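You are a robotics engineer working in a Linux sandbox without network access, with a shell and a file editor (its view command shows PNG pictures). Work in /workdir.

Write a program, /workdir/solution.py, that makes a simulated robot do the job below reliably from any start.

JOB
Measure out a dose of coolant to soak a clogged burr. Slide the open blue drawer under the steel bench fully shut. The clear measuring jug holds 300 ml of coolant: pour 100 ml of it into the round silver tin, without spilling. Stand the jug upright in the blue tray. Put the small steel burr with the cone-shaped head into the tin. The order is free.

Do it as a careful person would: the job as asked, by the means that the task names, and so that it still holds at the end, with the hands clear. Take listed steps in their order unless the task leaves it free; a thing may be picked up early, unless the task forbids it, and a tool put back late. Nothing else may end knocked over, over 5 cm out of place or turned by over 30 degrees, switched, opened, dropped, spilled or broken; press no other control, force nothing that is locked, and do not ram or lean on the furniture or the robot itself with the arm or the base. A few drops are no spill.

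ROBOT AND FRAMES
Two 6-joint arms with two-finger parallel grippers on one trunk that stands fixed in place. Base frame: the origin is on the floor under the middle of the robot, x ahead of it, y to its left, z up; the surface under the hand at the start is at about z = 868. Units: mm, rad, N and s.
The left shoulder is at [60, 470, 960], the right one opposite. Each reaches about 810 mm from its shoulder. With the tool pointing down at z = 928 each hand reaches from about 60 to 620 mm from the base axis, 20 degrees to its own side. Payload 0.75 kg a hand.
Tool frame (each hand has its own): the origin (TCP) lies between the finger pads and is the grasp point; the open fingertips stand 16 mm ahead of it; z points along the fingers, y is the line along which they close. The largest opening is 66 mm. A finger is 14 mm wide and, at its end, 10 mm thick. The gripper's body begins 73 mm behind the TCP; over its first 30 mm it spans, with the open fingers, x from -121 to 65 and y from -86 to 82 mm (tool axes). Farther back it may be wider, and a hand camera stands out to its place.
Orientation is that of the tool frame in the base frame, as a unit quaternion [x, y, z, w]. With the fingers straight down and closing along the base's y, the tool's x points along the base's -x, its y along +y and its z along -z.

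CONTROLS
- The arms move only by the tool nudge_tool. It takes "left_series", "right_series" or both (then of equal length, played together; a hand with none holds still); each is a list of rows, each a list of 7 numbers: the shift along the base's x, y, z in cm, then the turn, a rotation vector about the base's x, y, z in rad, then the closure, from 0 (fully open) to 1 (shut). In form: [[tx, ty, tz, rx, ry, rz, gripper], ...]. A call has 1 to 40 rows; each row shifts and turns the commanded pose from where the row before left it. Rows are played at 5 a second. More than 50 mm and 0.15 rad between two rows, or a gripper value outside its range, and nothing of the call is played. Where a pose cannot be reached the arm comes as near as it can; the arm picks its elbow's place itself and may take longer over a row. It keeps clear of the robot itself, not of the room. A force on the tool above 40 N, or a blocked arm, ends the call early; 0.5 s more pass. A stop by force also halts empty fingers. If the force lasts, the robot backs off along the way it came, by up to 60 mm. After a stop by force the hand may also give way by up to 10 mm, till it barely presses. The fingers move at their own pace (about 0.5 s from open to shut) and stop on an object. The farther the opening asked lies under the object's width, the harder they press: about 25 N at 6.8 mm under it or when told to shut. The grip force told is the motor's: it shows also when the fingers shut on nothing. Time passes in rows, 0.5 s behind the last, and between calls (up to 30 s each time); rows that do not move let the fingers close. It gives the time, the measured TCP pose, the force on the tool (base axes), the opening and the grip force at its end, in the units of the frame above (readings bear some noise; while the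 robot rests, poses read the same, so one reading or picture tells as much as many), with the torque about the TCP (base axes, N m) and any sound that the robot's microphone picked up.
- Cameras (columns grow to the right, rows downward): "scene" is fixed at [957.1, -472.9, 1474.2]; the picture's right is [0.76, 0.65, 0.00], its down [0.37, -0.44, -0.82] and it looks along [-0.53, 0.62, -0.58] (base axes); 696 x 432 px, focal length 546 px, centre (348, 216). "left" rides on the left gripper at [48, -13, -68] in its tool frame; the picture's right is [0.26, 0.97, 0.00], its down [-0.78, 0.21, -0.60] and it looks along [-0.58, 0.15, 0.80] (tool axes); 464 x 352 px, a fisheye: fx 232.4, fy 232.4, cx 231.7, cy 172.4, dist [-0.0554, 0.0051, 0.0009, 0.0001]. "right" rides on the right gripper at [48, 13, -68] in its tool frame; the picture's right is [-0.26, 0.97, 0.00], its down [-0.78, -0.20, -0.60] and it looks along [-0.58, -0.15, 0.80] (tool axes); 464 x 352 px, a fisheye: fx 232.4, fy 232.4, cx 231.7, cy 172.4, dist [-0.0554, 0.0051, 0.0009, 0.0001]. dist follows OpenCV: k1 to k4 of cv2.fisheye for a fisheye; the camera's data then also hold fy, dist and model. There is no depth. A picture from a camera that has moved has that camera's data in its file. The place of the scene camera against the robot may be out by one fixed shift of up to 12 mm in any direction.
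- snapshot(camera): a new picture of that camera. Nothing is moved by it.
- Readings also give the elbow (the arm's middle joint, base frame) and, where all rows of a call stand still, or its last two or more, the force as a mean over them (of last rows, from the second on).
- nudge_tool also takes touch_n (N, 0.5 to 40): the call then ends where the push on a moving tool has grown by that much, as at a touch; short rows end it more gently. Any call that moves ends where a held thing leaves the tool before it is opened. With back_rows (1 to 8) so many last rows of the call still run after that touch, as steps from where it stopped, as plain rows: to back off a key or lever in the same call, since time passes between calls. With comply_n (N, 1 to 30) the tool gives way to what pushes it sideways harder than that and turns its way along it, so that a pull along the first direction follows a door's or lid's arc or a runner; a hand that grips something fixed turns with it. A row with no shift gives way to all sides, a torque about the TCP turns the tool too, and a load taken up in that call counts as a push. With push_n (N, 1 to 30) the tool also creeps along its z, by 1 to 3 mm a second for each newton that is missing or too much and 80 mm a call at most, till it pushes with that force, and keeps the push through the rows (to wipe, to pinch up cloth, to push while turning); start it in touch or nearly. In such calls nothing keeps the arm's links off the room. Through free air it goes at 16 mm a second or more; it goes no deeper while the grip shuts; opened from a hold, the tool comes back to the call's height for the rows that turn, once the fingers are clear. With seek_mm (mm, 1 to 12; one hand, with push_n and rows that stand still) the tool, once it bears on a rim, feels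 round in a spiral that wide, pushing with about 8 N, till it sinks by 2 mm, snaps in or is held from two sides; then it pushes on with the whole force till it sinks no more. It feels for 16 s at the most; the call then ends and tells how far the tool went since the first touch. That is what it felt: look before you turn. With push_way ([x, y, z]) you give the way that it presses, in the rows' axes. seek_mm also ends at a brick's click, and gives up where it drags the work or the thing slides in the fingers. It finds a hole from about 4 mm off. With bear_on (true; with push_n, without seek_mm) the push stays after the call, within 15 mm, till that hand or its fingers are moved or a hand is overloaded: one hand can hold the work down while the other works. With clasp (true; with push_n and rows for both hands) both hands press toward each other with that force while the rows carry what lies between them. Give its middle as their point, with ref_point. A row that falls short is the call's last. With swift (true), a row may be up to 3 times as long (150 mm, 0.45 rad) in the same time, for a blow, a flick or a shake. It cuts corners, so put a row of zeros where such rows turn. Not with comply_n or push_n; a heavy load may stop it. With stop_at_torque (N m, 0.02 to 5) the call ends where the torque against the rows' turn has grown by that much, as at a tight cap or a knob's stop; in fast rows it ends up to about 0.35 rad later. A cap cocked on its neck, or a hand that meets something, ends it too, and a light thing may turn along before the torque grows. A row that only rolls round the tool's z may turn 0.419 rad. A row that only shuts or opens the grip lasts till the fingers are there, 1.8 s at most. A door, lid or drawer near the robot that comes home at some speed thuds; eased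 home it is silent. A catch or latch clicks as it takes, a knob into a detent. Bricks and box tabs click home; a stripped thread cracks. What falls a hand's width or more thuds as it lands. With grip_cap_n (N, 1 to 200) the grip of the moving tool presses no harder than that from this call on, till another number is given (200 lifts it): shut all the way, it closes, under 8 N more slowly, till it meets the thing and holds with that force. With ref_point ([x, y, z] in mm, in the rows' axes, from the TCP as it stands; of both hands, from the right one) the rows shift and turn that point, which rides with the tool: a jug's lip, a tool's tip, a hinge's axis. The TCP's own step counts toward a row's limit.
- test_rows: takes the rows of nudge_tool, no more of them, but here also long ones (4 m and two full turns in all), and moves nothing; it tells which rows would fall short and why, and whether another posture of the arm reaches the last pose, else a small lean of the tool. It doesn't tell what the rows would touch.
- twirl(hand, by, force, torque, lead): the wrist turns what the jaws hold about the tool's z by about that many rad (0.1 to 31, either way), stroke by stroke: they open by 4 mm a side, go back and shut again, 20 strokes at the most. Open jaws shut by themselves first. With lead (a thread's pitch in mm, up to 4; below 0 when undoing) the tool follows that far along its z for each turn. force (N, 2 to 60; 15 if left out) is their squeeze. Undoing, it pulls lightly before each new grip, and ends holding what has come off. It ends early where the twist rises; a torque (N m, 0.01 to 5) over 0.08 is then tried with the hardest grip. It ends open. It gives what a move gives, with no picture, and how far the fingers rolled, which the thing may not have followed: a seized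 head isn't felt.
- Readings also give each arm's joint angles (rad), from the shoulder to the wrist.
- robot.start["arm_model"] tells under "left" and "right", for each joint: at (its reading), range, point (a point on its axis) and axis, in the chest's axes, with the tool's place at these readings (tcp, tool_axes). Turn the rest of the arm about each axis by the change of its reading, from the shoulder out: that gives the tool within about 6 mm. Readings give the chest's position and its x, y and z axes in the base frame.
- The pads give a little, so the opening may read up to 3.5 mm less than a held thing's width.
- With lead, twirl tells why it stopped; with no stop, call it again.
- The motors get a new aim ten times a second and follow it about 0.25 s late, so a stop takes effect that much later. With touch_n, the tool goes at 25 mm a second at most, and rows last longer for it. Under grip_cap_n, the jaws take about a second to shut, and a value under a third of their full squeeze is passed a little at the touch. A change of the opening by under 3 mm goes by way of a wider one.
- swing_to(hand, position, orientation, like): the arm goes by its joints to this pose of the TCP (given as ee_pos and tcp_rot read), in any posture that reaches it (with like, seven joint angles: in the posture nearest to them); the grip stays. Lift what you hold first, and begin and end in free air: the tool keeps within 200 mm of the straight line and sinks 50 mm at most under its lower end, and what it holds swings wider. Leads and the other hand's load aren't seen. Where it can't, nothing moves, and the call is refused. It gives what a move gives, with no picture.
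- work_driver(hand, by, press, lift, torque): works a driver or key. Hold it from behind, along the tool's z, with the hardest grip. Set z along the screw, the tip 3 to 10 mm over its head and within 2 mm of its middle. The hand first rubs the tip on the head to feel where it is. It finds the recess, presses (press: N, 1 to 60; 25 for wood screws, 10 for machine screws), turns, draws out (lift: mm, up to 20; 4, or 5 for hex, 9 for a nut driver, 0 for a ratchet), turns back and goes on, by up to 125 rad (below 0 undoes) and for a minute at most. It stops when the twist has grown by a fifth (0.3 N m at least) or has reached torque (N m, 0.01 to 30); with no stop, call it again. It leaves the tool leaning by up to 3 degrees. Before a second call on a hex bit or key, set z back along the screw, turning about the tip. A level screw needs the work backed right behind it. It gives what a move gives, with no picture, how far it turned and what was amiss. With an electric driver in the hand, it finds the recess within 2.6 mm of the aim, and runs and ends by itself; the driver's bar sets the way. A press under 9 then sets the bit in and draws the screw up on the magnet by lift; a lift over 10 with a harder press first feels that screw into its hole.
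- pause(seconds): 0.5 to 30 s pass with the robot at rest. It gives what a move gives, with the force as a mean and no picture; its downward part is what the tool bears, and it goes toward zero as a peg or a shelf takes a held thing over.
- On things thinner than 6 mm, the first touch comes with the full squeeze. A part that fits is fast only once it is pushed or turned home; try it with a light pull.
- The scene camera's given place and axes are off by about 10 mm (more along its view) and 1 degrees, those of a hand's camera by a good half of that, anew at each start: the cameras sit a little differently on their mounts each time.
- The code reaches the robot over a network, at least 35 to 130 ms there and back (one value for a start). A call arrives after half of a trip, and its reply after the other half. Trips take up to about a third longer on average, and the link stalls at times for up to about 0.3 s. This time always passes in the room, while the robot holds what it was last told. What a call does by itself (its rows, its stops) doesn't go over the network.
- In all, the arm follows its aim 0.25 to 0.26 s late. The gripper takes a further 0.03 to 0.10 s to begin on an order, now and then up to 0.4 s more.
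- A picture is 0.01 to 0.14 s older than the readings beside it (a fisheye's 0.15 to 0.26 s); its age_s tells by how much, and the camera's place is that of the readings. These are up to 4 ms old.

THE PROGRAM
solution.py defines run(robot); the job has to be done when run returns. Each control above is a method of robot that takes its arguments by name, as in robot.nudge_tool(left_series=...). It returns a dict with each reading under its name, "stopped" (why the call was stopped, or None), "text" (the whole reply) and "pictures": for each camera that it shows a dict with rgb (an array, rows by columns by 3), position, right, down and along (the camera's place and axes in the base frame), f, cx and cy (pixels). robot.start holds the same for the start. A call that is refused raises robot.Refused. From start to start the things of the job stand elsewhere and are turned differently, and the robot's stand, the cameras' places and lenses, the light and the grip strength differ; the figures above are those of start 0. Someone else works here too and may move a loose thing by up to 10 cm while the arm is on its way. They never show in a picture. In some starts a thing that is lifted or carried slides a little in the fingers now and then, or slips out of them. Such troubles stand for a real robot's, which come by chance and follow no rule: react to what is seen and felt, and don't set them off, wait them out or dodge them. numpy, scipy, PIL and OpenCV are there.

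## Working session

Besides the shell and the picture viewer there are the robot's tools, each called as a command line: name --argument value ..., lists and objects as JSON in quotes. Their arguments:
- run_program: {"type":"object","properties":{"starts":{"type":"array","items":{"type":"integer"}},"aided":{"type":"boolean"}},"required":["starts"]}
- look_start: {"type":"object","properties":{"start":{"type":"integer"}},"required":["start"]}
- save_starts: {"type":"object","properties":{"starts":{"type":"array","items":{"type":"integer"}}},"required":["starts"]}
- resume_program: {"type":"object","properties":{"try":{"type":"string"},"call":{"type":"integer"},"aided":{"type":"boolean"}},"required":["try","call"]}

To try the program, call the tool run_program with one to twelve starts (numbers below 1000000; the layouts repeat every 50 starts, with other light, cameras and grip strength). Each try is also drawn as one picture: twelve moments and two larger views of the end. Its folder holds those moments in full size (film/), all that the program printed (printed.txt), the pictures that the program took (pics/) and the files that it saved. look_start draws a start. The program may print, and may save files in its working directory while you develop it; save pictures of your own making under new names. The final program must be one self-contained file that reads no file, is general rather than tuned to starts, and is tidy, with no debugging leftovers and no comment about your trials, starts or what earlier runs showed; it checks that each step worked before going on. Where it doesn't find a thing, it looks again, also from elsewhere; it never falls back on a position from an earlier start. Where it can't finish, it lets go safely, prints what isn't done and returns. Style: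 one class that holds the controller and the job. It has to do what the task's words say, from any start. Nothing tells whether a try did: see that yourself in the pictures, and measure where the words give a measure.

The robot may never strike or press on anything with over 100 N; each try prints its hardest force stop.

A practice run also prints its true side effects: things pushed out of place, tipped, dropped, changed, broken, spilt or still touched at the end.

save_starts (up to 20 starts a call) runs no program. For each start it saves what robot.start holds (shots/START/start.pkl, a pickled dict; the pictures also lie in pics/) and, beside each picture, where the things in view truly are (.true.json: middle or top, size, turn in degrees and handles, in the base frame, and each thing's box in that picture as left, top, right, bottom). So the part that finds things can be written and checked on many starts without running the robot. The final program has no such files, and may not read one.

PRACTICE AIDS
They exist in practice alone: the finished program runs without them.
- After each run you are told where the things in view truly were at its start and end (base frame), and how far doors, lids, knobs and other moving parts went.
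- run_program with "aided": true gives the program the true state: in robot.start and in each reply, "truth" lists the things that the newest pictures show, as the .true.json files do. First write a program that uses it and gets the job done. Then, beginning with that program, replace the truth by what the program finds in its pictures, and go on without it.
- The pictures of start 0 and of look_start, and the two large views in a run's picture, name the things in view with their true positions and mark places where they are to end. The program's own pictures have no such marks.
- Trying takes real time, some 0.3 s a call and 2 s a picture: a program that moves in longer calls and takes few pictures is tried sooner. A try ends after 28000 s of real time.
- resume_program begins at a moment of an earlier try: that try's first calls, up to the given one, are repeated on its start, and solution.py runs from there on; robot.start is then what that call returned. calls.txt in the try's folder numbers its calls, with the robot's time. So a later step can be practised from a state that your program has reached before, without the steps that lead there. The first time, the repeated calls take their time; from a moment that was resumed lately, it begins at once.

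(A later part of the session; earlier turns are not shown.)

```bash
cd /workdir; cat src/c_vision.py src/d_outlines.py src/e_find.py src/f_grips.py
```

```text
# ---------------------------------------------------------------- pictures

def blur(image, sigma):
    return cv2.GaussianBlur(image, (0, 0), sigma)


def make_view(picture):
    """A picture with its camera, its colour channels and a field that tells how its edges run."""
    level = np.log(blur(picture["rgb"].astype(np.float32), 0.7) + 25)
    light = level.mean(axis=2)
    green = blur(level[..., 1] - (level[..., 0] + level[..., 2]) / 2, 0.8)
    slope = sum(cv2.Scharr(c, -1, 1, 0, scale=1 / 32) ** 2 - cv2.Scharr(c, -1, 0, 1, scale=1 / 32) ** 2
                + 2j * cv2.Scharr(c, -1, 1, 0, scale=1 / 32) * cv2.Scharr(c, -1, 0, 1, scale=1 / 32)
                for c in (light, 2.5 * green))
    edges = np.dstack([slope.real, slope.imag]).astype(np.float32)
    edges /= (2 * blur(np.abs(slope).astype(np.float32), 2.0) + 0.006 ** 2)[..., None]
    free = np.ones(light.shape, np.float32)
    if picture.get("model") == "fisheye":
        row, column = np.indices(light.shape)
        free[np.hypot(column - picture["cx"], row - picture["cy"]) > 0.97 * picture["f"]] = 0
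    axes = Rotation.from_matrix([picture["right"], picture["down"], picture["along"]]).as_matrix()
    return dict(picture, eye=np.array(picture["position"], float), axes=axes, light=light, green=green,
                edges=edges, free=free)


def project(view, points):
    x, y, z = np.moveaxis((points - view["eye"]) @ view["axes"].T, -1, 0)
    if view.get("model") == "fisheye":
        r = np.hypot(x, y) + 1e-9
        angle = np.arctan2(r, z)
        scale = angle * np.polyval([*view["dist"][::-1], 1], angle ** 2) / r
    else:
        scale = 1 / np.maximum(z, 1)
    return np.stack([view["f"] * scale * x + view["cx"], view.get("fy", view["f"]) * scale * y + view["cy"]], -1)


def sample(image, pixels):
    """Values of an image at pixel positions; zero outside it."""
    row = np.clip(pixels, -99, 9999).astype(np.float32).reshape(1, -1, 2)
    parts = [cv2.remap(image, row[:, k:k + 30000], None, cv2.INTER_LINEAR) for k in range(0, row.shape[1], 30000)]
    return np.hstack(parts).reshape(pixels.shape[:-1] + image.shape[2:])


def across(view, points, tangents):
    """Pixels of an outline's points, and the directions across the outline there."""
    pixels = project(view, points)
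    along = unit(project(view, points + tangents) - pixels)
    return pixels, along[..., ::-1] * [1, -1]


def agreement(edges, pixels, normals):
    """How well the picture's edges run along an outline: about 1 on an edge, 0 off it."""
    field, (x, y) = sample(edges, pixels), np.moveaxis(normals, -1, 0)
    return field[..., 0] * (x * x - y * y) + field[..., 1] * 2 * x * y


def fit(view, outline, pose, spread, reaches=(6, 4, 3, 2, 1.5, 1.2)):
    """Pull a thing's outline onto the picture's edges; give its pose and how well it lies on them.

    outline(eye) gives points and tangents in the thing's frame; spread tells how far the pose may be
    out along and about the base axes.
    """
    position, axes = pose
    offsets = np.arange(-14, 14.1, 0.5)
    gone = np.zeros(6)
    for reach in reaches:
        arms, tangents = (part @ axes.T for part in outline((view["eye"] - position) @ axes))
        pixels, normals = across(view, position + arms, tangents)
        profile = agreement(view["edges"], pixels[:, None] + offsets[:, None] * normals[:, None], normals[:, None])
        before, here, after = profile[:, :-2], profile[:, 1:-1], profile[:, 2:]
        merit = np.where((here > before) & (here >= after), here, 0) * np.exp(-0.5 * (offsets[1:-1] / reach) ** 2)
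        rows, best = np.arange(len(arms)), merit.argmax(axis=1)
        a, b, c = before[rows, best], here[rows, best], after[rows, best]
        miss = offsets[1 + best] + 0.25 * (a - c) / np.minimum(a - 2 * b + c, -1e-6)
        strength = np.clip(merit[rows, best], 0, 1)
        pull = np.stack([((project(view, position + arms + d) - pixels) * normals).sum(1) for d in np.eye(3)], 1)
        jacobian, step = np.hstack([pull, np.cross(arms, pull)]), np.zeros(6)
        for tolerance in (reach, reach / 2, reach / 3):
            weight = 0.3 * strength / (1 + ((miss - jacobian @ step) / tolerance) ** 2)
            step = np.linalg.solve(jacobian.T * weight @ jacobian + np.diag(spread ** -2.0),
                                   jacobian.T @ (weight * miss) - gone / spread ** 2)
        position, axes, gone = position + step[:3], turn(step[3:]) @ axes, gone + step
    return (position, axes), match(view, outline, (position, axes))


def match(view, outline, pose):
    """Mean agreement over the part of an outline that is in view; little in view counts against it."""
    arms, tangents = (part @ pose[1].T for part in outline((view["eye"] - pose[0]) @ pose[1]))
    pixels, normals = across(view, pose[0] + arms, tangents)
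    return agreement(view["edges"], pixels, normals).sum() / max(sample(view["free"], pixels).sum(), 0.7 * len(arms))


def arc(radius, z, start=0.0, end=2 * np.pi, count=48):
    a = start + (end - start) * (np.arange(count) + 0.5) / count
    return (np.stack([radius * np.cos(a), radius * np.sin(a), np.full(count, z)], 1),
            np.stack([-np.sin(a), np.cos(a), 0 * a], 1))


def line(a, b, count):
    a, b = np.array(a, float), np.array(b, float)
    return a + np.outer((np.arange(count) + 0.5) / count, b - a), np.tile(unit(b - a), (count, 1))


def joined(parts):
    return np.vstack([p[0] for p in parts]), np.vstack([p[1] for p in parts])


# ---------------------------------------------------------------- outlines of the things

def finger_outline(eye=None):
    """Edges of the open fingers that the hand's camera sees, in the tool frame."""
    return joined([part for s in (1, -1) for part in (
        line([-1.2, 32.5 * s, 16], [-17.3, 36.8 * s, -29], 16), line([-1.2, 32.5 * s, 16], [8.4, 32.5 * s, 16], 6),
        line([8.4, 34.5 * s, 16], [14.6, 46.9 * s, -14], 16))])


def flanks(eye, foot, top, height, count):
    """The two sides and the near edge of the foot of a round vessel, where the eye sees them."""
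    facing = bearing(eye)
    cosine = (foot + (top - foot) * eye[2] / height) / np.hypot(eye[0], eye[1])
    if cosine > 0.97:
        return []
    half = np.arccos(cosine)
    sides = [line(foot * heading(a), top * heading(a) + height * UP, count) for a in (facing - half, facing + half)]
    return sides + [arc(foot, 0, facing - half, facing + half, 14)]


def mount_error(view, tool):
    """How far a hand's camera sits from its given place, told by where it sees the open fingers."""
    points, tangents = (part @ tool[1].T for part in finger_outline())
    shifts = np.mgrid[-16:17:2, -16:17:2, -33:34:3].reshape(3, -1).T @ view["axes"]
    score = agreement(blur(view["edges"], 2), *across(view, tool[0] + shifts[:, None] + points, tangents)).mean(1)
    seen, score = fit(view, finger_outline, (tool[0] + shifts[score.argmax()], tool[1]),
                      np.array([8, 8, 8, 0.01, 0.01, 0.01]), (4, 3, 2, 1.5, 1.2))
    return view["axes"] @ (tool[0] - seen[0]), score


def cover_fingers(view, tool, opening):
    """Leave the hand's own fingers out of its camera's view."""
    for s in (1, -1):
        corners = np.array([[-2.5, -1, 18], [10, -1, 18], [10, 4, 18], [17, 17, -14], [22, 42, -42], [8, 70, -66],
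                            [-60, 40, -90], [-34, 6, -66]]) * [1, s, 1] + [0, s * opening / 2, 0]
        border = joined([line(a, b, 12) for a, b in zip(corners, np.roll(corners, -1, 0))])[0]
        cv2.fillPoly(view["free"], [project(view, tool[0] + border @ tool[1].T).round().astype(np.int32)], 0)
    view["edges"] *= view["free"][..., None]


def tin_outline(eye):
    return joined([arc(42, 49), *flanks(eye, 42.3, 42.3, 49, 8)])


def bore(level):
    return 46.8 + 0.089 * level


def level_of(volume):
    """How high so many ml stand in the upright jug."""
    return (np.cbrt(bore(2.3) ** 3 + 3000 * 0.089 * volume / np.pi) - bore(0)) / 0.089


def jug_body(eye, level):
    """What shows of the jug however it is turned; level is the height of the coolant in it."""
    return joined([arc(bore(level), level), arc(59.1, 144, count=40), *flanks(eye, 47.2, 60.3, 144, 18)])


def handle_bar(eye):
    """The middle line of the handle, a bent bar of oval section at the jug's +x, its way, and its half width as seen."""
    knots = np.array([[68, 132], [80, 131.5], [90, 128], [95.8, 116], [95.6, 96], [94.7, 77], [94.2, 57], [93.2, 38]])
    r, z = (np.interp(np.arange(0, 7, 0.33), np.arange(8), column) for column in knots.T)
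    middle = np.stack([r, 0 * r, z], 1)
    along = unit(np.gradient(middle, axis=0))
    side, face = unit(np.cross(along, eye - middle)), np.cross(along, [0, 1, 0])
    a, b = 5.6 * (side * face).sum(1), 11.5 * side[:, 1]
    return middle, along, (5.6 * a[:, None] * face + 11.5 * np.outer(b, [0, 1, 0])) / np.hypot(a, b)[:, None]


def jug_handle(eye):
    """The handle and the spout opposite."""
    middle, along, half = handle_bar(eye)
    angle = np.linspace(-0.5, 0.5, 14)
    radius = -59.1 - 10.3 * np.exp(-0.5 * (angle / 0.23) ** 2)
    spout = np.stack([radius * np.cos(angle), radius * np.sin(angle), np.full(14, 144.5)], 1)
    return joined([(middle + half, along), (middle - half, along), (spout, unit(np.gradient(spout, axis=0)))])


def held_outline(eye):
    """What the camera of the hand that holds the handle sees of the jug: its foot, its floor and the handle's end."""
    facing, half = bearing(eye), np.arccos(49.2 / np.hypot(eye[0], eye[1]))
    middle, size = np.array([91.8, 0, 40.7]), np.array([5.4, 11.6, 12.7])
    sight = (eye - middle) / size
    side, angle = unit(np.cross(sight, UP)), np.linspace(0, np.pi, 30)[:, None]
    around = np.cos(angle) * side + np.sin(angle) * np.cross(unit(sight), side)
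    end = middle + size * (sight / (sight @ sight) + np.sqrt(1 - 1 / (sight @ sight)) * around)
    return joined([*(arc(r, z, facing - half, facing + half, 30) for r, z in ((49.2, 0), (47.7, 3.6))),
                   *flanks(eye, 49.2, 53.9, 70, 12)[:2], (end, unit(np.gradient(end, axis=0))),
                   *(line(point, point + [1.9, 0, 26], 10) for point in end[[0, -1]])])


def jug_outline(eye, level):
    points, tangents = jug_body(eye, level)
    plain = (points[:, 2] < 110) | (points[:, 0] > -50)
    return joined([(points[plain], tangents[plain]), jug_handle(eye)])


# ---------------------------------------------------------------- finding the things

def bench_grid(near, span, step):
    return np.mgrid[-span:span + 1:step, -span:span + 1:step, 0:1].reshape(3, -1).T + [near[0], near[1], BENCH]


def peaks(places, score, count, apart):
    """The best places that lie well apart."""
    found, score = [], score.copy()
    for _ in range(count):
        found.append(places[score.argmax()])
        score[np.linalg.norm(places - found[-1], axis=1) < apart] = -9
    return found


def ring_means(view, channel, places, radii, z):
    """Means of a channel on rings about each of many places."""
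    means = []
    for radius in radii:
        pixels = project(view, places[:, None] + arc(radius, z, count=10)[0])
        free = sample(view["free"], pixels)
        means.append((sample(view[channel], pixels) * free).sum(1) / (free.sum(1) + 0.01))
    return means


def find_round(view, outline, radius, z, near, span, prior):
    """The best fit of a vessel that stands on the bench and shows a circle of this radius at this height."""
    places = bench_grid(near, span, 5)
    points, tangents = arc(radius, z, count=28)
    score = agreement(blur(view["edges"], 1.5), *across(view, places[:, None] + points, tangents)).mean(1)
    starts = peaks(places, score + prior(places), 4, 25)

    def best_fit(poses):
        fits = [fit(view, outline, pose, STANDING) for pose in poses]
        return max(((pose, score + prior(pose[0][None])[0]) for pose, score in fits), key=lambda f: f[1])

    foot, axes = best_fit((place, np.eye(3)) for place in starts)[0]
    leans = [axes, np.eye(3), *(turn(0.06 * heading(a)) for a in np.arange(6) * np.pi / 3)]
    return best_fit((foot + z * (axes[:, 2] - lean[:, 2]), lean) for lean in leans)


STANDING = np.array([20, 20, 10, 0.05, 0.05, 1e-3])
TURNS = rad(np.arange(0, 360, 2))
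GOOD_FIT = {"tin": 0.62, "jug": 0.5}
SIDES = [(0, 55), (-60, 48), (60, 48), (-25, 68), (30, 38)]     # sides and heights to look from, in degrees


def find_tin(view, near, span):
    def not_coolant(places):
        inner, outer = ring_means(view, "light", places, (30, 62), 50)
        return -np.clip(3 * (inner - outer), 0, 0.4)
    return find_round(view, tin_outline, 42, 49, near, span, not_coolant)


def find_jug(view, near, span, level):
    def greenish(places):
        inner, outer = ring_means(view, "green", places, (35, 85), level)
        return np.clip(15 * (inner - outer) - 0.3, -0.4, 0)
    return find_round(view, lambda eye: jug_body(eye, level), bore(level), level, near, span, greenish)


def turn_scores(view, pose):
    """For each of the jug's TURNS, how well the picture shows the handle there, by its edges and its green tint."""
    edges, scores = blur(view["edges"], 0.6), []
    for axes in (pose[1] @ about_z(a) for a in TURNS):
        eye = (view["eye"] - pose[0]) @ axes
        (points, tangents), (middle, _, half) = ([part @ axes.T for part in shape(eye)] for shape in (jug_handle, handle_bar))
        centre = project(view, pose[0] + middle)
        side = np.array([[[1]], [[-1]]]) * (project(view, pose[0] + middle + half) - centre)
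        inner, outer = centre + 0.6 * side, centre + side + 2 * unit(side)
        tint = (sample(view["green"], inner) - sample(view["green"], outer)) * (sample(view["free"], outer) > 0.9).all(0)
        band = (np.clip(tint / 0.008, -1, 1) * np.exp(-(tint / 0.06) ** 2)).min(axis=0)
        scores.append(agreement(edges, *across(view, pose[0] + points, tangents)).mean() + band.mean())
    return np.array(scores) - np.median(scores)


def find_held(view, taken, last):
    """The pose of the jug that hangs by its handle, in a view in the tool frame: as last seen, or slid from as taken."""
    pivot, edges, guesses = np.array([56, 0, 55]), blur(view["edges"], 1.2), []
    shifts = np.mgrid[-8:9:2, -1.5:2:1.5, -18:8:1.5].reshape(3, -1).T @ taken[1].T
    for pitch in rad(np.arange(-4, 31, 2)):
        axes = taken[1] @ about_y(-pitch)
        foot = taken[0] + (taken[1] - axes) @ pivot
        points, tangents = (part @ axes.T for part in held_outline((view["eye"] - foot) @ axes))
        score = agreement(edges, *across(view, foot + shifts[:, None] + points, tangents)).mean(1)
        guesses.append((score.max(), (foot + shifts[score.argmax()], axes)))
    poses = [last] + [pose for _, pose in sorted(guesses, key=lambda pair: -pair[0])[:6]]
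    fits = [fit(view, held_outline, pose, np.array([3, 1.5, 3, 0.015, 0.04, 0.015]), (3, 2, 1.5, 1.2)) for pose in poses]
    best = max(fits, key=lambda pair: pair[1])
    return fits[0] if fits[0][1] > best[1] - 0.04 else best


def find_burr(view, near, span, allowed):
    """The place on the bench that looks most like the burr's dark shape, and how much; its x points to the cone's tip."""
    places = bench_grid(near, span + 40, 2).reshape(span + 41, span + 41, 3)
    pixels = project(view, places + 5 * UP)
    matt = cv2.morphologyEx(sample(view["light"], pixels), cv2.MORPH_OPEN, np.ones((3, 3)))
    dark = np.minimum(cv2.morphologyEx(matt, cv2.MORPH_BLACKHAT, np.ones((11, 11))), 0.5)
    usable = allowed(places) & (np.abs(places - near)[..., :2].max(axis=2) <= span)
    usable &= cv2.blur(sample(view["free"], pixels), (25, 25)) > 0.85
    usable &= blur(np.abs(sample(view["green"] - np.median(view["green"]), pixels)), 2) < 0.1
    offsets, ray = bench_grid([0, 0], 36, 2).reshape(37, 37, 3), unit(view["eye"] - near)
    best = (None, 0.0)
    for axes in (about_z(a) for a in rad(np.arange(0, 180, 7.5))):
        x, y = offsets @ axes[:, 0], np.abs(offsets @ axes[:, 1])
        radius = np.interp(x, [-27, -25, 6, 9, 25, 27], [-1, 3, 3, 5.5, 1, -1]) * np.hypot(1, ray @ axes[:, 1] / ray[2])
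        shape = np.clip((radius - y) / 3 + 0.5, 0, 1) * (np.abs(x) < 27)
        window = (np.abs(x) < 35) * (y < 12) * np.where((np.abs(x) > 28) & (y < 5), 6.0, 1.0)
        window /= window.sum()
        shape -= (window * shape).sum()
        variance = np.maximum(cv2.filter2D(dark ** 2, -1, window) - cv2.filter2D(dark, -1, window) ** 2, 0)
        scale = usable / np.sqrt((window * shape ** 2).sum() * (variance + 0.03 ** 2))
        for halves in (0, 1):
            score = cv2.filter2D(dark, -1, np.rot90(window * shape, 2 * halves).copy()) * scale
            if score.max() > best[1]:
                best = ((places.reshape(-1, 3)[score.argmax()], axes @ about_z(halves * np.pi)), score.max())
    return best


def paint(view):
    """Masks of the tray's sky blue, of the drawers' violet blue, and of what is plainly neither."""
    r, g, b = np.moveaxis(np.log(blur(view["rgb"].astype(np.float32), 1.0) + 10), -1, 0)
    cast = view["light"] > np.percentile(view["light"], 60)
    cast &= np.abs(b - r) < 0.25
    g, b = g - np.median((g - r)[cast]), b - np.median((b - r)[cast])
    blue, sky = b - r > 0.35, g - r > 0.25 * (b - r)
    plain = (b - r < 0.2) & (view["light"] > np.median(view["light"][cast]) - 0.45)
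    return (view["free"] * mask for mask in (blue & sky, blue & ~sky, plain))


def find_tray(views):
    """Middle and turn of the rectangle that covers the most blue and the least bare bench."""
    places = bench_grid([600, 200], 600, 10).reshape(121, 121, 3)
    votes, seen = 0, 0
    for view in views:
        sky, _, plain = paint(view)
        pixels = project(view, places + 22 * UP)
        votes, seen = votes + sample(sky - plain, pixels), seen + sample(sky + plain, pixels)
    votes, offsets = votes / np.maximum(seen, 1), bench_grid([0, 0], 250, 10).reshape(51, 51, 3)
    best = (None, 0.0)
    for axes in (about_z(a) for a in rad(np.arange(0, 180, 3))):
        inside = np.clip(([210, 135] - np.abs(offsets @ axes)[..., :2]) / 10, 0, 1).prod(axis=2)
        cover = cv2.filter2D(votes, -1, inside / inside.sum(), borderType=cv2.BORDER_CONSTANT)
        if cover.max() > best[1]:
            best = ((places.reshape(-1, 3)[cover.argmax()], axes), cover.max())
    return best


def find_edge(view, front):
    """The x at which the bright bench top begins, behind the front of the open drawer, and how plain the step is."""
    xs = front[0] + np.arange(0.0, 250)
    pixels = project(view, np.stack(np.broadcast_arrays(xs[:, None], front[1] + np.arange(-250, 251, 10), BENCH), -1))
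    light, free = sample(view["light"], pixels), sample(view["free"], pixels) > 0.9
    step = np.clip(light[6:] - light[:-6], -0.5, 0.5) * free[6:] * free[:-6]
    grey = (np.abs(sample(view["green"] - np.median(view["green"]), pixels)) < 0.04) * free
    bright = cv2.blur(((light > np.percentile(view["light"], 90) - 0.35) * grey).astype(np.float32), (1, 41))
    score = (step[:-20] * bright[26:]).mean(axis=1)
    return xs[3 + score.argmax()], score.max()


def find_drawer(view):
    """The middle of the upper front edge of a drawer that stands open, and the share of its top that shows blue."""
    places = np.mgrid[100:601:2, -900:701:10, DRAWER_TOP:DRAWER_TOP + 1].reshape(3, 251, 161).transpose(1, 2, 0)
    _, violet, _ = paint(view)
    top = cv2.blur(sample(violet, project(view, places)), (43, 7), borderType=cv2.BORDER_CONSTANT)
    score = top - np.roll(top, -9, axis=0)
    row = score.max(axis=1).argmax()
    return places[row, top[row] >= 0.85 * top[row].max()].mean(axis=0) - [10, 0, 0], score.max()


def dose_in(view, tin):
    """The coolant in the tin in ml, from how far below the rim it meets the far wall."""
    z, angles = np.arange(-4, 58, 0.25), bearing(tin[0] - view["eye"]) + rad(np.arange(-40, 41, 2))
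    wall = np.stack(np.broadcast_arrays(TIN_BORE * np.cos(angles), TIN_BORE * np.sin(angles), z[:, None]), -1)
    grey = sample(view["rgb"].astype(np.float32).mean(axis=2), project(view, tin[0] + wall @ tin[1].T))
    rise = np.gradient(blur(np.median(grey, axis=1)[:, None], 3)[:, 0], z) / np.median(grey[(z > 35) & (z < 45)])

    def middle(weight):
        weight = np.maximum(weight - weight.max() / 2, 0) * (np.abs(z - z[weight.argmax()]) < 4)
        return z @ weight / weight.sum()

    fall = -rise * (z > 1) * (z < 45)
    if fall.max() < 0.035:
        return 0.0
    return max(0.0, TIN_DEPTH - middle(rise * (z > 45)) + middle(fall)) * np.pi * TIN_BORE ** 2 / 1000


# ---------------------------------------------------------------- ways to hold the jug, whose handle lies along its +x

Grip = namedtuple("Grip", "tool held at_handle opening widths nod firmness")
Hold = namedtuple("Hold", "hand grip held weight")      # the jug's pose in the tool frame; no weight while it is slid


def handle_grip(lean, height, firmness):
    """The fingers pinch the handle, and in shutting brace their tips against the wall."""
    axes = tool_axes(np.pi, rad(lean))
    tool = np.array([43 + height / 11, 0, height]) - 16 * axes[:, 2], axes
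    return Grip(tool, invert(shifted(tool, [8, 0, 0])), True, 66, (15, 30), rad(lean - 50) / 2, firmness)


def rim_grips(lean, depth, ahead, firmness):
    """One finger inside the wall and one outside, anywhere but at the handle or the spout."""
    for side in rad([*range(45, 146, 10), *range(-145, -44, 10)]):
        for way in (side + np.pi / 2, side - np.pi / 2):
            axes = tool_axes(way, rad(lean))
            tips = 55 * heading(side) + ahead * heading(way) + (145 - depth) * UP
            tool = tips - axes @ [3.5, 0, 16], axes
            if gap_to(placed(GRIPPER, tool), "jug", (np.zeros(3), np.eye(3))) > -6:
                yield Grip(tool, invert(tool), False, 36, (0.5, 18), rad(17), firmness)


HANDLE = handle_grip(50, 55, 0.2)       # the one grip that the jug is lifted with; the others only slide it
GRIPS = [HANDLE, handle_grip(62, 60, 0.17), handle_grip(72, 75, 0.14),
         *rim_grips(45, 33, 26, 0.14), *rim_grips(55, 18, 18, 0.07), *rim_grips(60, 14, 18, 0)]


def way_in(hand, grip, tool):
    """Joint angles on the way to a grip, from where the hand looks: along the fingers to the handle, from above to the rim."""
    q, before = inverse(hand, tool), shifted(tool, -80 * tool[1][:, 2])
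    nodding = before[1] @ about_y(grip.nod)
    looking = wrist_of(before) + HAND * nodding[:, 2], nodding
    between = [inverse(hand, blend(before, tool, 0.5))] if grip.at_handle else [hoisted(hand, q, 55), hoisted(hand, q, 24)]
    return [inverse(hand, looking), inverse(hand, before), *between, q]


def burden(hold, q):
    """The torque in N m that the arm's own weight and the jug put on the shoulder."""
    _, points, tool = chain(hold.hand, q)
    masses = np.array([points[2], points[3], tool[0], compose(tool, hold.held)[0]])
    return (masses - points[0]) @ heading(SENSE[hold.hand] * q[0]) @ [9.35, 8.83, 5.08, hold.weight] / 1000


def upright(pose):
    """Where the jug would stand on the bench under this pose."""
    return np.array([*pose[0][:2], BENCH]), about_z(bearing(pose[1][:, 0]))


def best_of(choices, least, lack):
    """Of (merit, choice) pairs, the choice of the highest merit; raises if none has more than the least."""
    merit, choice = max(choices, key=lambda pair: pair[0], default=(least, None))
    if merit <= least:
        raise RuntimeError(lack)
    return choice


def pouring(tin, way, roll, tilt):
    """The jug's pose, tilted by so many degrees toward a way and rolled about its axis, with its lip over the tin."""
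    axes = about_z(way + np.pi) @ about_y(-rad(tilt)) @ about_z(-roll)
    height = max(88, LIFT + 144.5 * np.cos(rad(tilt)) - 0.22 * tilt)
    lip = tin - (6 + 0.8 * max(60 - tilt, 0)) * heading(way) + height * UP
    return lip - axes @ [-68, -20 * roll, 144.5], axes
```

```bash
cd /workdir; cat src/m_motion.py src/n_looking.py
```

```text
class Job:
    """The controller of the two arms and their cameras, and the steps of the job."""

    def __init__(self, robot):
        self.robot = robot
        self.state = dict(robot.start)
        self.offset = {h: np.zeros(6) for h in HANDS}       # how far the joints stand from their readings
        self.doubt = np.diag([*OFFSET_SPREAD, *OFFSET_SPREAD, *[300.0] * 4]) ** 2
        self.grip = dict.fromkeys(HANDS, 0.0)
        self.aim = {h: self.joints(h) for h in HANDS}       # where the joints are meant to be
        self.sent = {h: self.pose(h) for h in HANDS}        # the pose last commanded
        self.bias = {h: np.zeros(6) for h in HANDS}         # learnt remainder of the joints' lag
        self.way = {h: np.zeros(6) for h in HANDS}          # direction in which each joint last moved
        self.hold = None                                    # how the jug is held, while it is
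        self.missed = []                                    # where the wrist was to be in grips that failed
        self.mount = dict.fromkeys(HANDS)                   # error of a hand camera's given place
        self.camera = {h: compose(invert(self.pose(h)), (view["eye"], view["axes"].T))
                       for h in HANDS for view in [make_view(robot.start["pictures"][h])]}
        self.where = {"bench": (np.array([280.0, 0, BENCH]), np.eye(3))}
        self.turns = 0                                      # evidence for each turn of the jug
        self.scene_shift = np.zeros(3)                      # how far off the fixed camera sees the tray
        self.troubled = False                               # whether a step has broken off
        self.pushed = False                                 # whether the drawer has been pushed to a stop
        self.poured = 0.0
        self.peak = 56.0                                    # a tilt in degrees at which nothing runs yet

    # ------------------------------------------------------------ moving the soft arms

    def call(self, control, **arguments):
        reply = getattr(self.robot, control)(**arguments)
        self.state.update(reply)
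        return reply

    def joints(self, hand):
        return np.delete(self.state[hand + "_joint angles"], 2) + self.offset[hand]

    def pose(self, hand):
        q = self.joints(hand)
        read = np.array(self.state[hand + "_ee_pos"], float), Rotation.from_quat(self.state[hand + "_tcp_rot"]).as_matrix()
        return compose(forward(hand, q), compose(invert(forward(hand, q - self.offset[hand])), read))

    def width(self, hand):
        return self.state[hand + "_grip_width"]

    def holds_jug(self, hand):
        return self.hold is not None and self.hold.hand == hand

    def lag(self, hand, q, way):
        """How far each joint's command has to lead, against its offset, its friction and the weight of a load."""
        lines, points, tool = chain(hand, q)
        reach = np.linalg.norm((points[3] - points[0])[:2]) / 500
        friction = rad([0.15, 0.25 + 0.9 * reach, 0.5, 0.3, 0.35, 0.1])
        sag = rad([0, -1.4 * reach, 0, 0, 0, 0])
        if self.holds_jug(hand):
            jug = compose(tool, self.hold.held)
            torque = np.sum(np.cross(jug[0] + 40 * jug[1][:, 2] - points, -self.hold.weight * UP) * lines, axis=1)
            sag = sag - torque / 1000 / [100, 200, 130, 25, 30, 15]
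            friction[1] += abs(torque[1]) / 1000 / 350
        return sag + friction * way - self.offset[hand]

    def play(self, hand, poses):
        """Send commanded poses as rows; tell why the arm did not get there, if it did not."""
        rows = []
        for pose in poses:
            for step in straight(self.sent[hand], pose, 45, 0.14):
                shift, twist = step[0] - self.sent[hand][0], turn_of(step[1] @ self.sent[hand][1].T)
                rows.append([*(shift / 10).tolist(), *twist.tolist(), self.grip[hand]])
                self.sent[hand] = step
        for first in range(0, len(rows), 40):
            reply = self.call("nudge_tool", **{hand + "_series": rows[first:first + 40]})
            if reply["stopped"] or "out of reach" in reply["text"]:
                return reply["stopped"] or "out of reach"
        return None

    def follow(self, hand, path, speed=100.0, learn=True):
        """Lead the joints through a list of angles, at a speed of the tool in mm/s."""
        knots = np.array(stairs([self.aim[hand], *path]))
        poses = [forward(hand, q) for q in knots]
        length = np.cumsum([0] + [max(np.linalg.norm(b[0] - a[0]), 220 * np.abs(v - u).max(), 1e-3)
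                                  for a, b, u, v in zip(poses, poses[1:], knots, knots[1:])])
        t = np.linspace(0, 1, int(length[-1] / (0.2 * speed) * 1.25) + 2)
        eased = length[-1] * (t - 0.1 * np.sin(2 * np.pi * t))
        dense = np.array([np.interp(eased, length, column) for column in knots.T]).T
        way, commands = self.way[hand], []
        for last, q in zip([self.joints(hand), *dense[1:]], dense[1:]):
            way = np.clip(way + (q - last) / rad(0.2), -1, 1)
            if q[2] < JAMMING:
                way[1:3] = 0 if self.holds_jug(hand) else np.sign(way[1] + way[2] / 2)
            commands.append(forward(hand, q + self.bias[hand] + self.lag(hand, q, way)))
        stopped = self.play(hand, commands)
        self.aim[hand], self.way[hand] = knots[-1], way
        if stopped:
            self.resync(hand)
        elif learn:
            miss = np.clip(knots[-1] - self.joints(hand), -0.03, 0.03)
            if knots[-1][2] < JAMMING:
                miss[1:3] = miss[1] + miss[2] / 2, 0
            self.bias[hand] = self.bias[hand] + miss
        return stopped

    def reach(self, hand, goal, speed):
        """Go a short way by the joints, going on after the stops that mere friction brings on a stretched arm."""
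        for _ in range(4):
            if not self.follow(hand, joint_line(self.aim[hand], goal), speed) or self.aim[hand][2] > STRETCHED:
                return

    def settle(self, hand, tolerance=2.0, rounds=4):
        """Work off what the joints still lack of their aim."""
        for _ in range(rounds if self.aim[hand][2] > JAMMING else 0):
            (position, axes), (wanted, wanted_axes) = self.pose(hand), forward(hand, self.aim[hand])
            if max(np.linalg.norm(position - wanted), 120 * np.linalg.norm(turn_of(axes @ wanted_axes.T))) < tolerance:
                return
            self.follow(hand, [self.aim[hand]])

    def resync(self, hand):
        """Put the robot's commanded pose in step with ours, where the arm now stands."""
        self.aim[hand], self.bias[hand], self.way[hand] = self.joints(hand), np.zeros(6), np.zeros(6)
        command = self.aim[hand] + self.lag(hand, self.aim[hand], self.way[hand])
        self.sent[hand] = position, axes = forward(hand, command)
        self.call("swing_to", hand=hand, position=position.tolist(),
                  orientation=Rotation.from_matrix(axes).as_quat().tolist(), like=np.insert(command, 2, 0).tolist())

    def move(self, hand, pose, speed=100.0, learn=True):
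        """Move the tool along a straight line."""
        path = trace(hand, straight(forward(hand, self.aim[hand]), pose), self.aim[hand])
        if path is None:
            raise RuntimeError("a pose is out of the arm's reach")
        return self.follow(hand, path, speed, learn)

    def feel(self, hand, way, farthest, behind, speed):
        """Go on by short steps till the tool stays so far behind its aim; tell whether it has met something so."""
        start, origin = forward(hand, self.aim[hand]), self.pose(hand)[0]
        for gone in range(4, farthest, 4):
            if self.move(hand, shifted(start, gone * way), speed, learn=False):
                return True
            if gone - (self.pose(hand)[0] - origin) @ way > behind:
                return True
        return False

    def ease_off(self, hand):
        """Take the place where the arm has come to rest as its aim, so that it presses no longer."""
        self.aim[hand], self.way[hand] = self.joints(hand), np.zeros(6)
        self.follow(hand, [self.aim[hand]], learn=False)

    def set_grip(self, hand, opening):
        self.grip[hand] = float(np.clip(1 - opening / 66, 0, 1))
        self.play(hand, [self.sent[hand]] * 2)

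    # ------------------------------------------------------------ finding a free way

    def balls(self, hand, q, opening=None):
        balls = arm_balls(hand, q, self.width(hand) if opening is None else opening)
        if not self.holds_jug(hand):
            return balls
        return np.vstack([balls, placed(JUG_BALLS, compose(forward(hand, q), self.hold.held))])

    def room(self, balls, ignore=()):
        """The least gap between these balls and the things or the furniture."""
        return min(gap(balls, balls[:, 0] - PLATE[0], balls[:, 2] - PLATE[1]),
                   *(gap_to(balls, name, pose) for name, pose in self.where.items() if name not in ignore))

    def clearance(self, hand, q, ignore=(), opening=None, other=None):
        """The least gap that an arm leaves to the things, the furniture and the other arm."""
        balls = self.balls(hand, q, opening)
        ignore = (*ignore, "jug") if self.hold else ignore
        other = self.balls(OTHER[hand], self.aim[OTHER[hand]] if other is None else other)
        return min(self.room(balls, ignore), (cdist(balls[:, :3], other[:, :3]) - balls[:, 3:] - other[:, 3]).min() - 25)

    def route(self, hand, goal):
        """A free path of the joints to a goal, over the things if need be; None if there is none."""
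        start = self.aim[hand]
        least = min(30, self.clearance(hand, start) - 4, self.clearance(hand, goal) - 4)

        def free(a, b):
            return b is not None and all(self.clearance(hand, q) > least for q in joint_line(a, b))

        def raised(q, rise):
            (position, axes), outward = forward(hand, q), heading(SENSE[hand] * q[0])
            lifts = [hoisted(hand, q, rise), *(inverse(hand, (position + rise * way, axes))
                                               for way in (UP, UP - outward, UP / 2 - axes[:, 2]))]
            return next((lift for lift in (*lifts, q - [0, rise / 500, 0, 0, 0, 0]) if free(q, lift)), q)

        for rise in (0, 40, 90, 150, 220):
            a, b = raised(start, rise), raised(goal, rise)
            if free(a, b):
                return joint_line(start, a) + joint_line(a, b) + joint_line(b, goal)
        return None

    def travel(self, hand, goal):
        """Go to these joint angles through free air."""
        patience = 8
        while patience > 0 and goal is not None:
            path = self.route(hand, goal)
            if path is None:
                break
            if not self.follow(hand, path, 200):
                return
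            patience -= 1 if self.aim[hand][2] < STRETCHED else 3
        raise RuntimeError(f"the {hand} arm found no free way")

    def park(self, hand):
        self.travel(hand, inverse(hand, (SHOULDER[hand] + [250, SENSE[hand] * 20, 170], tool_axes(0, rad(20)))))

    # ------------------------------------------------------------ looking

    def look(self, camera):
        return self.mend(camera, self.call("snapshot", camera=camera)["pictures"][camera])

    def mend(self, camera, picture):
        """The view in a picture; that of a hand is put right for its camera's place and has the fingers left out."""
        view = make_view(picture)
        if camera in HANDS:
            tool = self.pose(camera)
            self.place_camera(camera, view)
            if self.mount[camera] is None and self.width(camera) > 65:
                error, score = mount_error(view, tool)
                self.mount[camera] = error if score > 0.75 else None
                self.place_camera(camera, view)
            cover_fingers(view, tool, self.width(camera))
        return view

    def place_camera(self, hand, view):
        eye, axes = compose(self.pose(hand), self.camera[hand])
        view.update(eye=eye if self.mount[hand] is None else eye + axes @ self.mount[hand], axes=axes.T)

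    def note(self, hand, view, name, seen):
        """Weigh a sighting of a standing vessel against its place and the joints' offsets, as a Kalman filter does."""
        lines, points, _ = chain(hand, self.joints(hand))
        middle = seen[0] + 45 * seen[1][:, 2]
        miss = np.r_[middle - self.where[name][0] - 45 * UP, np.cross(UP, seen[1][:, 2])[:2]]
        slope = np.zeros((5, 16))
        slope[:, SLOT[hand]] = -np.vstack([np.cross(lines, middle - points).T, lines.T[:2]])
        slope[:2, SLOT[name]] = np.eye(2)
        noise = np.diag([2.5, 2.5, 2.5, *[TILT_NOISE[name]] * 2]) ** 2
        noise[:3, :3] += 0.015 ** 2 * np.outer(middle - view["eye"], middle - view["eye"])
        for moved in (False, True):
            if moved:
                self.forget(name)
            weight = np.linalg.inv(slope @ self.doubt @ slope.T + noise)
            if miss @ weight @ miss < 22:
                break
        else:
            return False
        gain = self.doubt @ slope.T @ weight
        step, self.doubt = gain @ miss, self.doubt - gain @ slope @ self.doubt
        for h in HANDS:
            self.offset[h], self.aim[h] = self.offset[h] + step[SLOT[h]], self.aim[h] + step[SLOT[h]]
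        for vessel in TILT_NOISE.keys() & self.where.keys():
            self.where[vessel] = shifted(self.where[vessel], [*step[SLOT[vessel]], 0])
        self.place_camera(hand, view)
        return True

    def forget(self, name):
        """A vessel may have moved: only what is seen from now on counts."""
        self.doubt[SLOT[name]] = self.doubt[:, SLOT[name]] = 0
        self.doubt[SLOT[name], SLOT[name]] = 100 ** 2 * np.eye(2)
        if name == "jug":
            self.turns = 0

    def lookout(self, hand, target, azimuth, elevation, distance, other=None):
        """Joint angles from which a hand's camera sees a point so, clear of its fingers; None if there are none."""
        along = np.cos(elevation) * heading(azimuth) - np.sin(elevation) * UP
        right = heading(azimuth - np.pi / 2)
        axes = np.column_stack([right, np.cross(along, right), along])
        askance = turn([-0.25, 0, 0] if self.width(hand) > 50 else [-0.35, 0.45, 0])
        poses = (compose((target - distance * along, axes @ about_z(rad(roll)) @ askance), invert(self.camera[hand]))
                 for roll in range(0, 360, 20))
        choices = [q for q in (inverse(hand, pose) for pose in poses) if leeway(q) > 0.06]
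        choices.sort(key=lambda q: np.abs(q - self.aim[hand]).sum() - 6 * min(leeway(q), 0.3))
        return next((q for q in choices if self.clearance(hand, q, other=other) > 30), None)

    def view_of(self, hand, target, aside, elevation, distance, other=None):
        """Bring a hand's camera to look at a point about so, and look; aside counts from the arm's own direction."""
        for farther in range(0, 400, 40):
            for share, lower in ((1, 0), (0.6, 0), (1, 0.15), (0.3, 0.15), (0, 0.3)):
                q = self.lookout(hand, target, bearing(target - SHOULDER[hand]) + share * rad(aside),
                                 max(rad(elevation) - lower, rad(34)), distance + farther, other)
                if q is not None and self.route(hand, q) is not None:
                    self.travel(hand, q)
                    return self.look(hand)
        raise RuntimeError(f"the {hand} hand found no place to look from")

    def search(self, view, name, span):
        """A vessel's pose in a view, looked for around its known place or else all over the bench; None if it isn't there."""
        near, span = (self.where[name][0], span) if name in self.where else (np.array([560, -120, BENCH]), 330)
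        seen, score = find_tin(view, near, span) if name == "tin" else find_jug(view, near, span, level_of(FULL - self.poured))
        return seen if score > GOOD_FIT[name] else None

    def spot(self, hand, view, name):
        """Learn what a hand's view tells of a vessel; tell whether it shows the vessel."""
        seen = self.search(view, name, 30) or self.search(view, name, 130)
        if seen is None:
            return False
        if name not in self.where:
            self.where[name] = np.array([*seen[0][:2], BENCH]), np.eye(3)
            self.forget(name)
        scores = turn_scores(view, seen) if name == "jug" else None
        if not self.note(hand, view, name, seen):
            return False
        if name == "jug":
            self.turns = self.turns + scores
            self.where[name] = self.where[name][0], about_z(TURNS[self.turns.argmax()])
        return True

    def sure_of_turn(self):
        """Whether the evidence for the jug's best turn stands well above that for any other."""
        turns = self.turns + 0 * TURNS
        return turns.max() - turns[np.abs(wrap(TURNS - TURNS[turns.argmax()])) > 0.25].max() > 0.3

    def locate(self, hand, names, times=1):
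        """Look from one side after the other until each of these vessels has been seen so often."""
        seen = dict.fromkeys(names, 0)
        for count, (aside, elevation) in enumerate(SIDES * 2):
            known = [self.where[name][0] for name in names if name in self.where]
            target = np.mean(known, axis=0) if len(known) == len(names) else np.array([520, 200 * np.sin(2 * count) - 120, BENCH])
            view = self.view_of(hand, target + 50 * UP, aside, elevation, 290 + 20 * count)
            for name in names:
                seen[name] += self.spot(hand, view, name)
                if count == len(SIDES) - 1 and not seen[name]:
                    self.where.pop(name, None)
            if min(seen.values()) >= times and ("jug" not in names or self.sure_of_turn()):
                return
        raise RuntimeError("could not make out the " + " and the ".join(names))

    def tray_from_scene(self):
        """Where the fixed camera sees the tray, put right by what the hand's camera saw; None if it doesn't see it."""
        pose, score = find_tray([self.look("scene")])
        return shifted(pose, self.scene_shift) if score > 0.5 else None

    def locate_tray(self):
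        views = []
        for aside, elevation in SIDES:
            target = self.where["tray"][0] if "tray" in self.where else np.array([560, 280, BENCH])
            views.append(self.view_of("left", target, aside / 2, elevation + 10, 420))
            pose, score = find_tray(views)
            if score > 0.5:
                self.where["tray"] = pose
            if score > 0.7 and len(views) > 1:
                afar = self.tray_from_scene()
                if afar is not None:
                    self.scene_shift = self.scene_shift + pose[0] - afar[0]
                return
        raise RuntimeError("could not make out the tray")

    def survey(self):
        """Find the vessels and the tray, and learn from them how each arm truly stands."""
        views = {camera: self.mend(camera, picture) for camera, picture in self.robot.start["pictures"].items()}
        for name in ("jug", "tin"):
            seen = next(filter(None, (self.search(views[camera], name, 0) for camera in ("right", "scene", "left"))), None)
            if seen is not None:
                self.where[name] = np.array([*seen[0][:2], BENCH]), np.eye(3)
        tray, score = find_tray([views["scene"]])
        if score > 0.5:
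            self.where["tray"] = tray
        for hand in HANDS:
            self.resync(hand)
        for hand in ("right", "left"):
            self.park(OTHER[hand])
            self.locate(hand, ("jug", "tin"), 3)
        self.locate_tray()
```

```bash
cd /workdir; cat src/o_drawer_burr.py src/r_job.py src/z_run.py
```

```text
    # ------------------------------------------------------------ the drawer

    def see_drawer(self, near):
        """Look down past the bench's edge and note where that runs; give an open drawer's front, or None."""
        view = self.view_of("left", near, 0, 80, 330)
        front, share = find_drawer(view)
        if share < 0.25:
            return None
        edge, step = find_edge(view, front)
        if step > 0.05:
            self.where["bench"] = np.array([edge, 0, BENCH]), np.eye(3)
        return front

    def ways_to_push(self, front):
        """Poses, still to be shifted along x, that set the shut fingers against the drawer beside its handle."""
        edge = self.where["bench"][0][0]
        for aside, lean, azimuth, roll in product((-150, 150), (30, 42, 54), (0, -20, 20), (0, 180)):
            axes = tool_axes(rad(azimuth), rad(lean), rad(roll))
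            tool = np.array([0, front[1] + aside, DRAWER_TOP - 35]) - 16 * axes[:, 2], axes
            path = [inverse("left", shifted(tool, [x, 0, 0])) for x in (front[0] - 30, edge, edge + 50)]
            if min(map(leeway, path)) > 0.05:
                room = min(*(self.clearance("left", q, ["bench"], 0) for q in path[:2]),
                           self.room(self.balls("left", path[1], 0)[2 * len(FINGER):]))
                yield min(room, 25) + 20 * min(*map(leeway, path), 0.4) - abs(azimuth) / 10, tool

    def push_drawer(self, front, firmly):
        """Ease the drawer in till it comes to a stop."""
        hand, tool = "left", best_of(self.ways_to_push(front), 0, "the hand cannot get at the drawer")
        ready, nearly = (shifted(tool, [x, 0, 0]) for x in (front[0] - 35, self.where["bench"][0][0] - 20))
        self.set_grip(hand, 0)
        self.travel(hand, inverse(hand, shifted(ready, 110 * UP)))
        self.move(hand, ready, 80)
        self.settle(hand, 4)
        self.move(hand, nearly, 20, learn=False)
        self.pushed = self.feel(hand, heading(0), 70, firmly, 5)
        self.move(hand, ready, 60, learn=False)
        self.move(hand, shifted(ready, 110 * UP))
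        self.set_grip(hand, 66)

    def shut_drawer(self):
        looks = (self.see_drawer(np.array([x, y, DRAWER_TOP])) for x, y in product((330, 240), (180, 0, 380)))
        front = next((front for front in looks if front is not None), None)
        if front is None and self.pushed:
            return
        if front is None:
            raise RuntimeError("could not find the open drawer")
        for firmly in (6, 9, 12):
            closer = self.see_drawer(front)
            front = front if closer is None else closer
            self.push_drawer(front, firmly)
            if self.pushed and self.see_drawer(front + [50, 0, 0]) is None:
                return
        raise RuntimeError("the drawer does not shut")

    # ------------------------------------------------------------ the burr

    def burr_in(self, view, near, span):
        """The burr's pose on the bench within the right hand's reach, if this view shows it."""
        edge, tin = self.where["bench"][0][0], self.where["tin"][0]

        def allowed(places):
            return ((places[..., 0] > edge) & (np.linalg.norm(places - SHOULDER["right"], axis=-1) < 720)
                    & (np.linalg.norm(places - tin, axis=-1) > 45))

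        pose, score = find_burr(view, near, span, allowed)
        return pose if score > (0.78 if span > 50 else 0.7) else None

    def locate_burr(self, near):
        """Search the bench from several sides, and make sure of what turns up from close by."""
        for count, (aside, elevation) in enumerate(SIDES * 2):
            target = near + 30 * count * heading(2.4 * count)
            burr = self.burr_in(self.view_of("right", target, aside, elevation + 15, 300), target, 220)
            if burr is not None:
                burr = self.burr_in(self.view_of("right", burr[0], 0, 75, 190), burr[0], 120)
            if burr is not None:
                return burr
        raise RuntimeError("could not find the burr")

    def burr_grip(self, burr):
        """The tool's pose with the fingertips on the bench astride the shank, leaning away from what stands near."""
        def choices():
            for along, sideways, roll in product((0, -20, 20, -40, 40), (0, -12, 12, -24, 24), (0, np.pi)):
                axes = burr[1] @ turn([rad(sideways), 0, 0]) @ tool_axes(0, rad(along), roll)
                tool = burr[0] - 7 * burr[1][:, 0] - axes @ [3.5, 0, 16], axes
                path = [inverse("right", shifted(tool, by)) for by in (-10 * UP, 0 * UP, -90 * axes[:, 2])]
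                if min(map(leeway, path)) > 0.05:
                    room = min(self.clearance("right", q, ["bench"], 24) for q in path[1:])
                    yield min(room, 10) + 10 * min(*map(leeway, path), 0.4) - abs(along) / 15 - abs(sideways) / 4, tool
        return best_of(choices(), -15, "the burr is out of reach")

    def holds_burr(self):
        return self.grip["right"] == 1 and 1.5 < self.width("right") < 14

    def take_burr(self, burr):
        """Pick the burr up; give where it lies in the tool frame, or None if the hand has not got it."""
        hand, tool = "right", self.burr_grip(burr)
        self.travel(hand, inverse(hand, shifted(tool, -90 * tool[1][:, 2])))
        self.settle(hand)
        burr = self.burr_in(self.look(hand), burr[0], 30)
        if burr is None:
            return None
        tool = self.burr_grip(burr)
        self.set_grip(hand, 24)
        self.travel(hand, inverse(hand, shifted(tool, -90 * tool[1][:, 2])))
        self.move(hand, shifted(tool, 35 * UP), 60)
        self.move(hand, shifted(tool, 12 * UP), 30)
        self.settle(hand, 2.5, 2)
        self.feel(hand, -UP, 32, 4.5, 15)
        self.ease_off(hand)
        self.set_grip(hand, 0)
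        self.move(hand, shifted(tool, 25 * UP), 40)
        self.move(hand, shifted(tool, -90 * tool[1][:, 2]), 60)
        return (burr[0] + 4 * UP - tool[0]) @ tool[1] if self.holds_burr() else None

    def ways_into_tin(self, burr):
        tin = self.where["tin"][0]
        for lean, roll in product((0, 10, 20, 30), range(0, 360, 30)):
            axes = tool_axes(bearing(tin - SHOULDER["right"]), rad(lean), rad(roll))
            tool = tin + (18 + lean / 2) * UP - axes @ (burr - [0, 0, lean / 2]), axes
            path = [inverse("right", shifted(tool, z * UP)) for z in (0, 65)]
            if min(map(leeway, path)) > 0.05:
                room = min(self.clearance("right", path[0], ["bench", "tin"], 16), 20)
                yield room + 20 * min(*map(leeway, path), 0.3) - lean - np.abs(path[0] - self.aim["right"]).sum(), tool

    def drop_burr(self, burr):
        """Lower the burr into the tin, where that now stands, and let it go just over the floor."""
        hand = "right"
        for _ in range(3):
            tin, tool = self.where["tin"][0], best_of(self.ways_into_tin(burr), -50, "the tin is out of reach")
            self.travel(hand, inverse(hand, shifted(tool, 65 * UP)))
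            self.settle(hand)
            if not self.holds_burr():
                return
            if not self.spot(hand, self.look(hand), "tin"):
                self.locate(hand, ("tin",))
            elif np.linalg.norm(self.where["tin"][0] - tin) < 15:
                self.move(hand, shifted(tool, self.where["tin"][0] - tin), 40)
                self.set_grip(hand, 16)
                self.move(hand, shifted(tool, 65 * UP), 60)
                return
        raise RuntimeError("the tin does not stay in its place")

    def burr_lies_in_tin(self):
        for aside in (0, 50, -50):
            view = self.view_of("right", self.where["tin"][0], aside, 85, 200)
            self.spot("right", view, "tin")
            tin = self.where["tin"][0]
            if find_burr(view, tin, 40, lambda places: np.linalg.norm(places - tin, axis=-1) < 34)[1] > 0.65:
                return True
        return False

    def lay_burr_back(self, burr):
        """Lay the burr down again where it was picked up."""
        tool = self.burr_grip(burr)
        self.travel("right", inverse("right", shifted(tool, -90 * tool[1][:, 2])))
        self.move("right", shifted(tool, 4 * UP), 30)
        self.set_grip("right", 24)
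        self.move("right", shifted(tool, -90 * tool[1][:, 2]), 60)

    def put_burr(self):
        self.park("left")
        if "tin" not in self.where:
            self.locate("right", ("tin",))
        near = np.array([self.where["bench"][0][0] + 130, self.where["tin"][0][1] - 80, BENCH])
        for _ in range(5):
            burr = self.locate_burr(near)
            taken, near = self.take_burr(burr), burr[0]
            try:
                if taken is not None:
                    self.drop_burr(taken)
            finally:
                if self.holds_burr():
                    self.lay_burr_back(burr)
            self.set_grip("right", 66)
            if self.burr_lies_in_tin():
                return
        raise RuntimeError("the burr could not be got into the tin")

    # ------------------------------------------------------------ the whole job

    def recover(self):
        """Take up the arms where they stand after some trouble, and stand the jug down if it is held."""
        for hand in HANDS:
            self.resync(hand)
        if self.hold:
            self.stand_down()
        self.troubled = False

    def let_go(self):
        """Let go of whatever is still held, low over the bench, and take both hands out of the way."""
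        if self.hold:
            self.stand_down()
        for hand in HANDS:
            self.set_grip(hand, 66)
            self.park(hand)

    def attempt(self, task, step, times):
        """Try a step till it has worked; tell whether it has."""
        for _ in range(times):
            try:
                if self.troubled:
                    self.recover()
                step()
                return True
            except (RuntimeError, self.robot.Refused) as trouble:
                print(f"Trouble in trying to {task}: {trouble}")
                self.troubled = True
        return False

    def work(self):
        steps = [("find the things", self.survey, 3), ("shut the drawer", self.shut_drawer, 3),
                 ("put the burr into the tin", self.put_burr, 3), ("pour the dose", self.pour_dose, 7),
                 ("stand the jug in the tray", self.stow_jug, 7), ("clear the hands", self.let_go, 3)]
        undone = [task for task, step, times in steps if not self.attempt(task, step, times)]
        print("Not done: " + "; ".join(undone) if undone else f"Done; the tin holds about {self.poured:.0f} ml.")


def run(robot):
    Job(robot).work()
```

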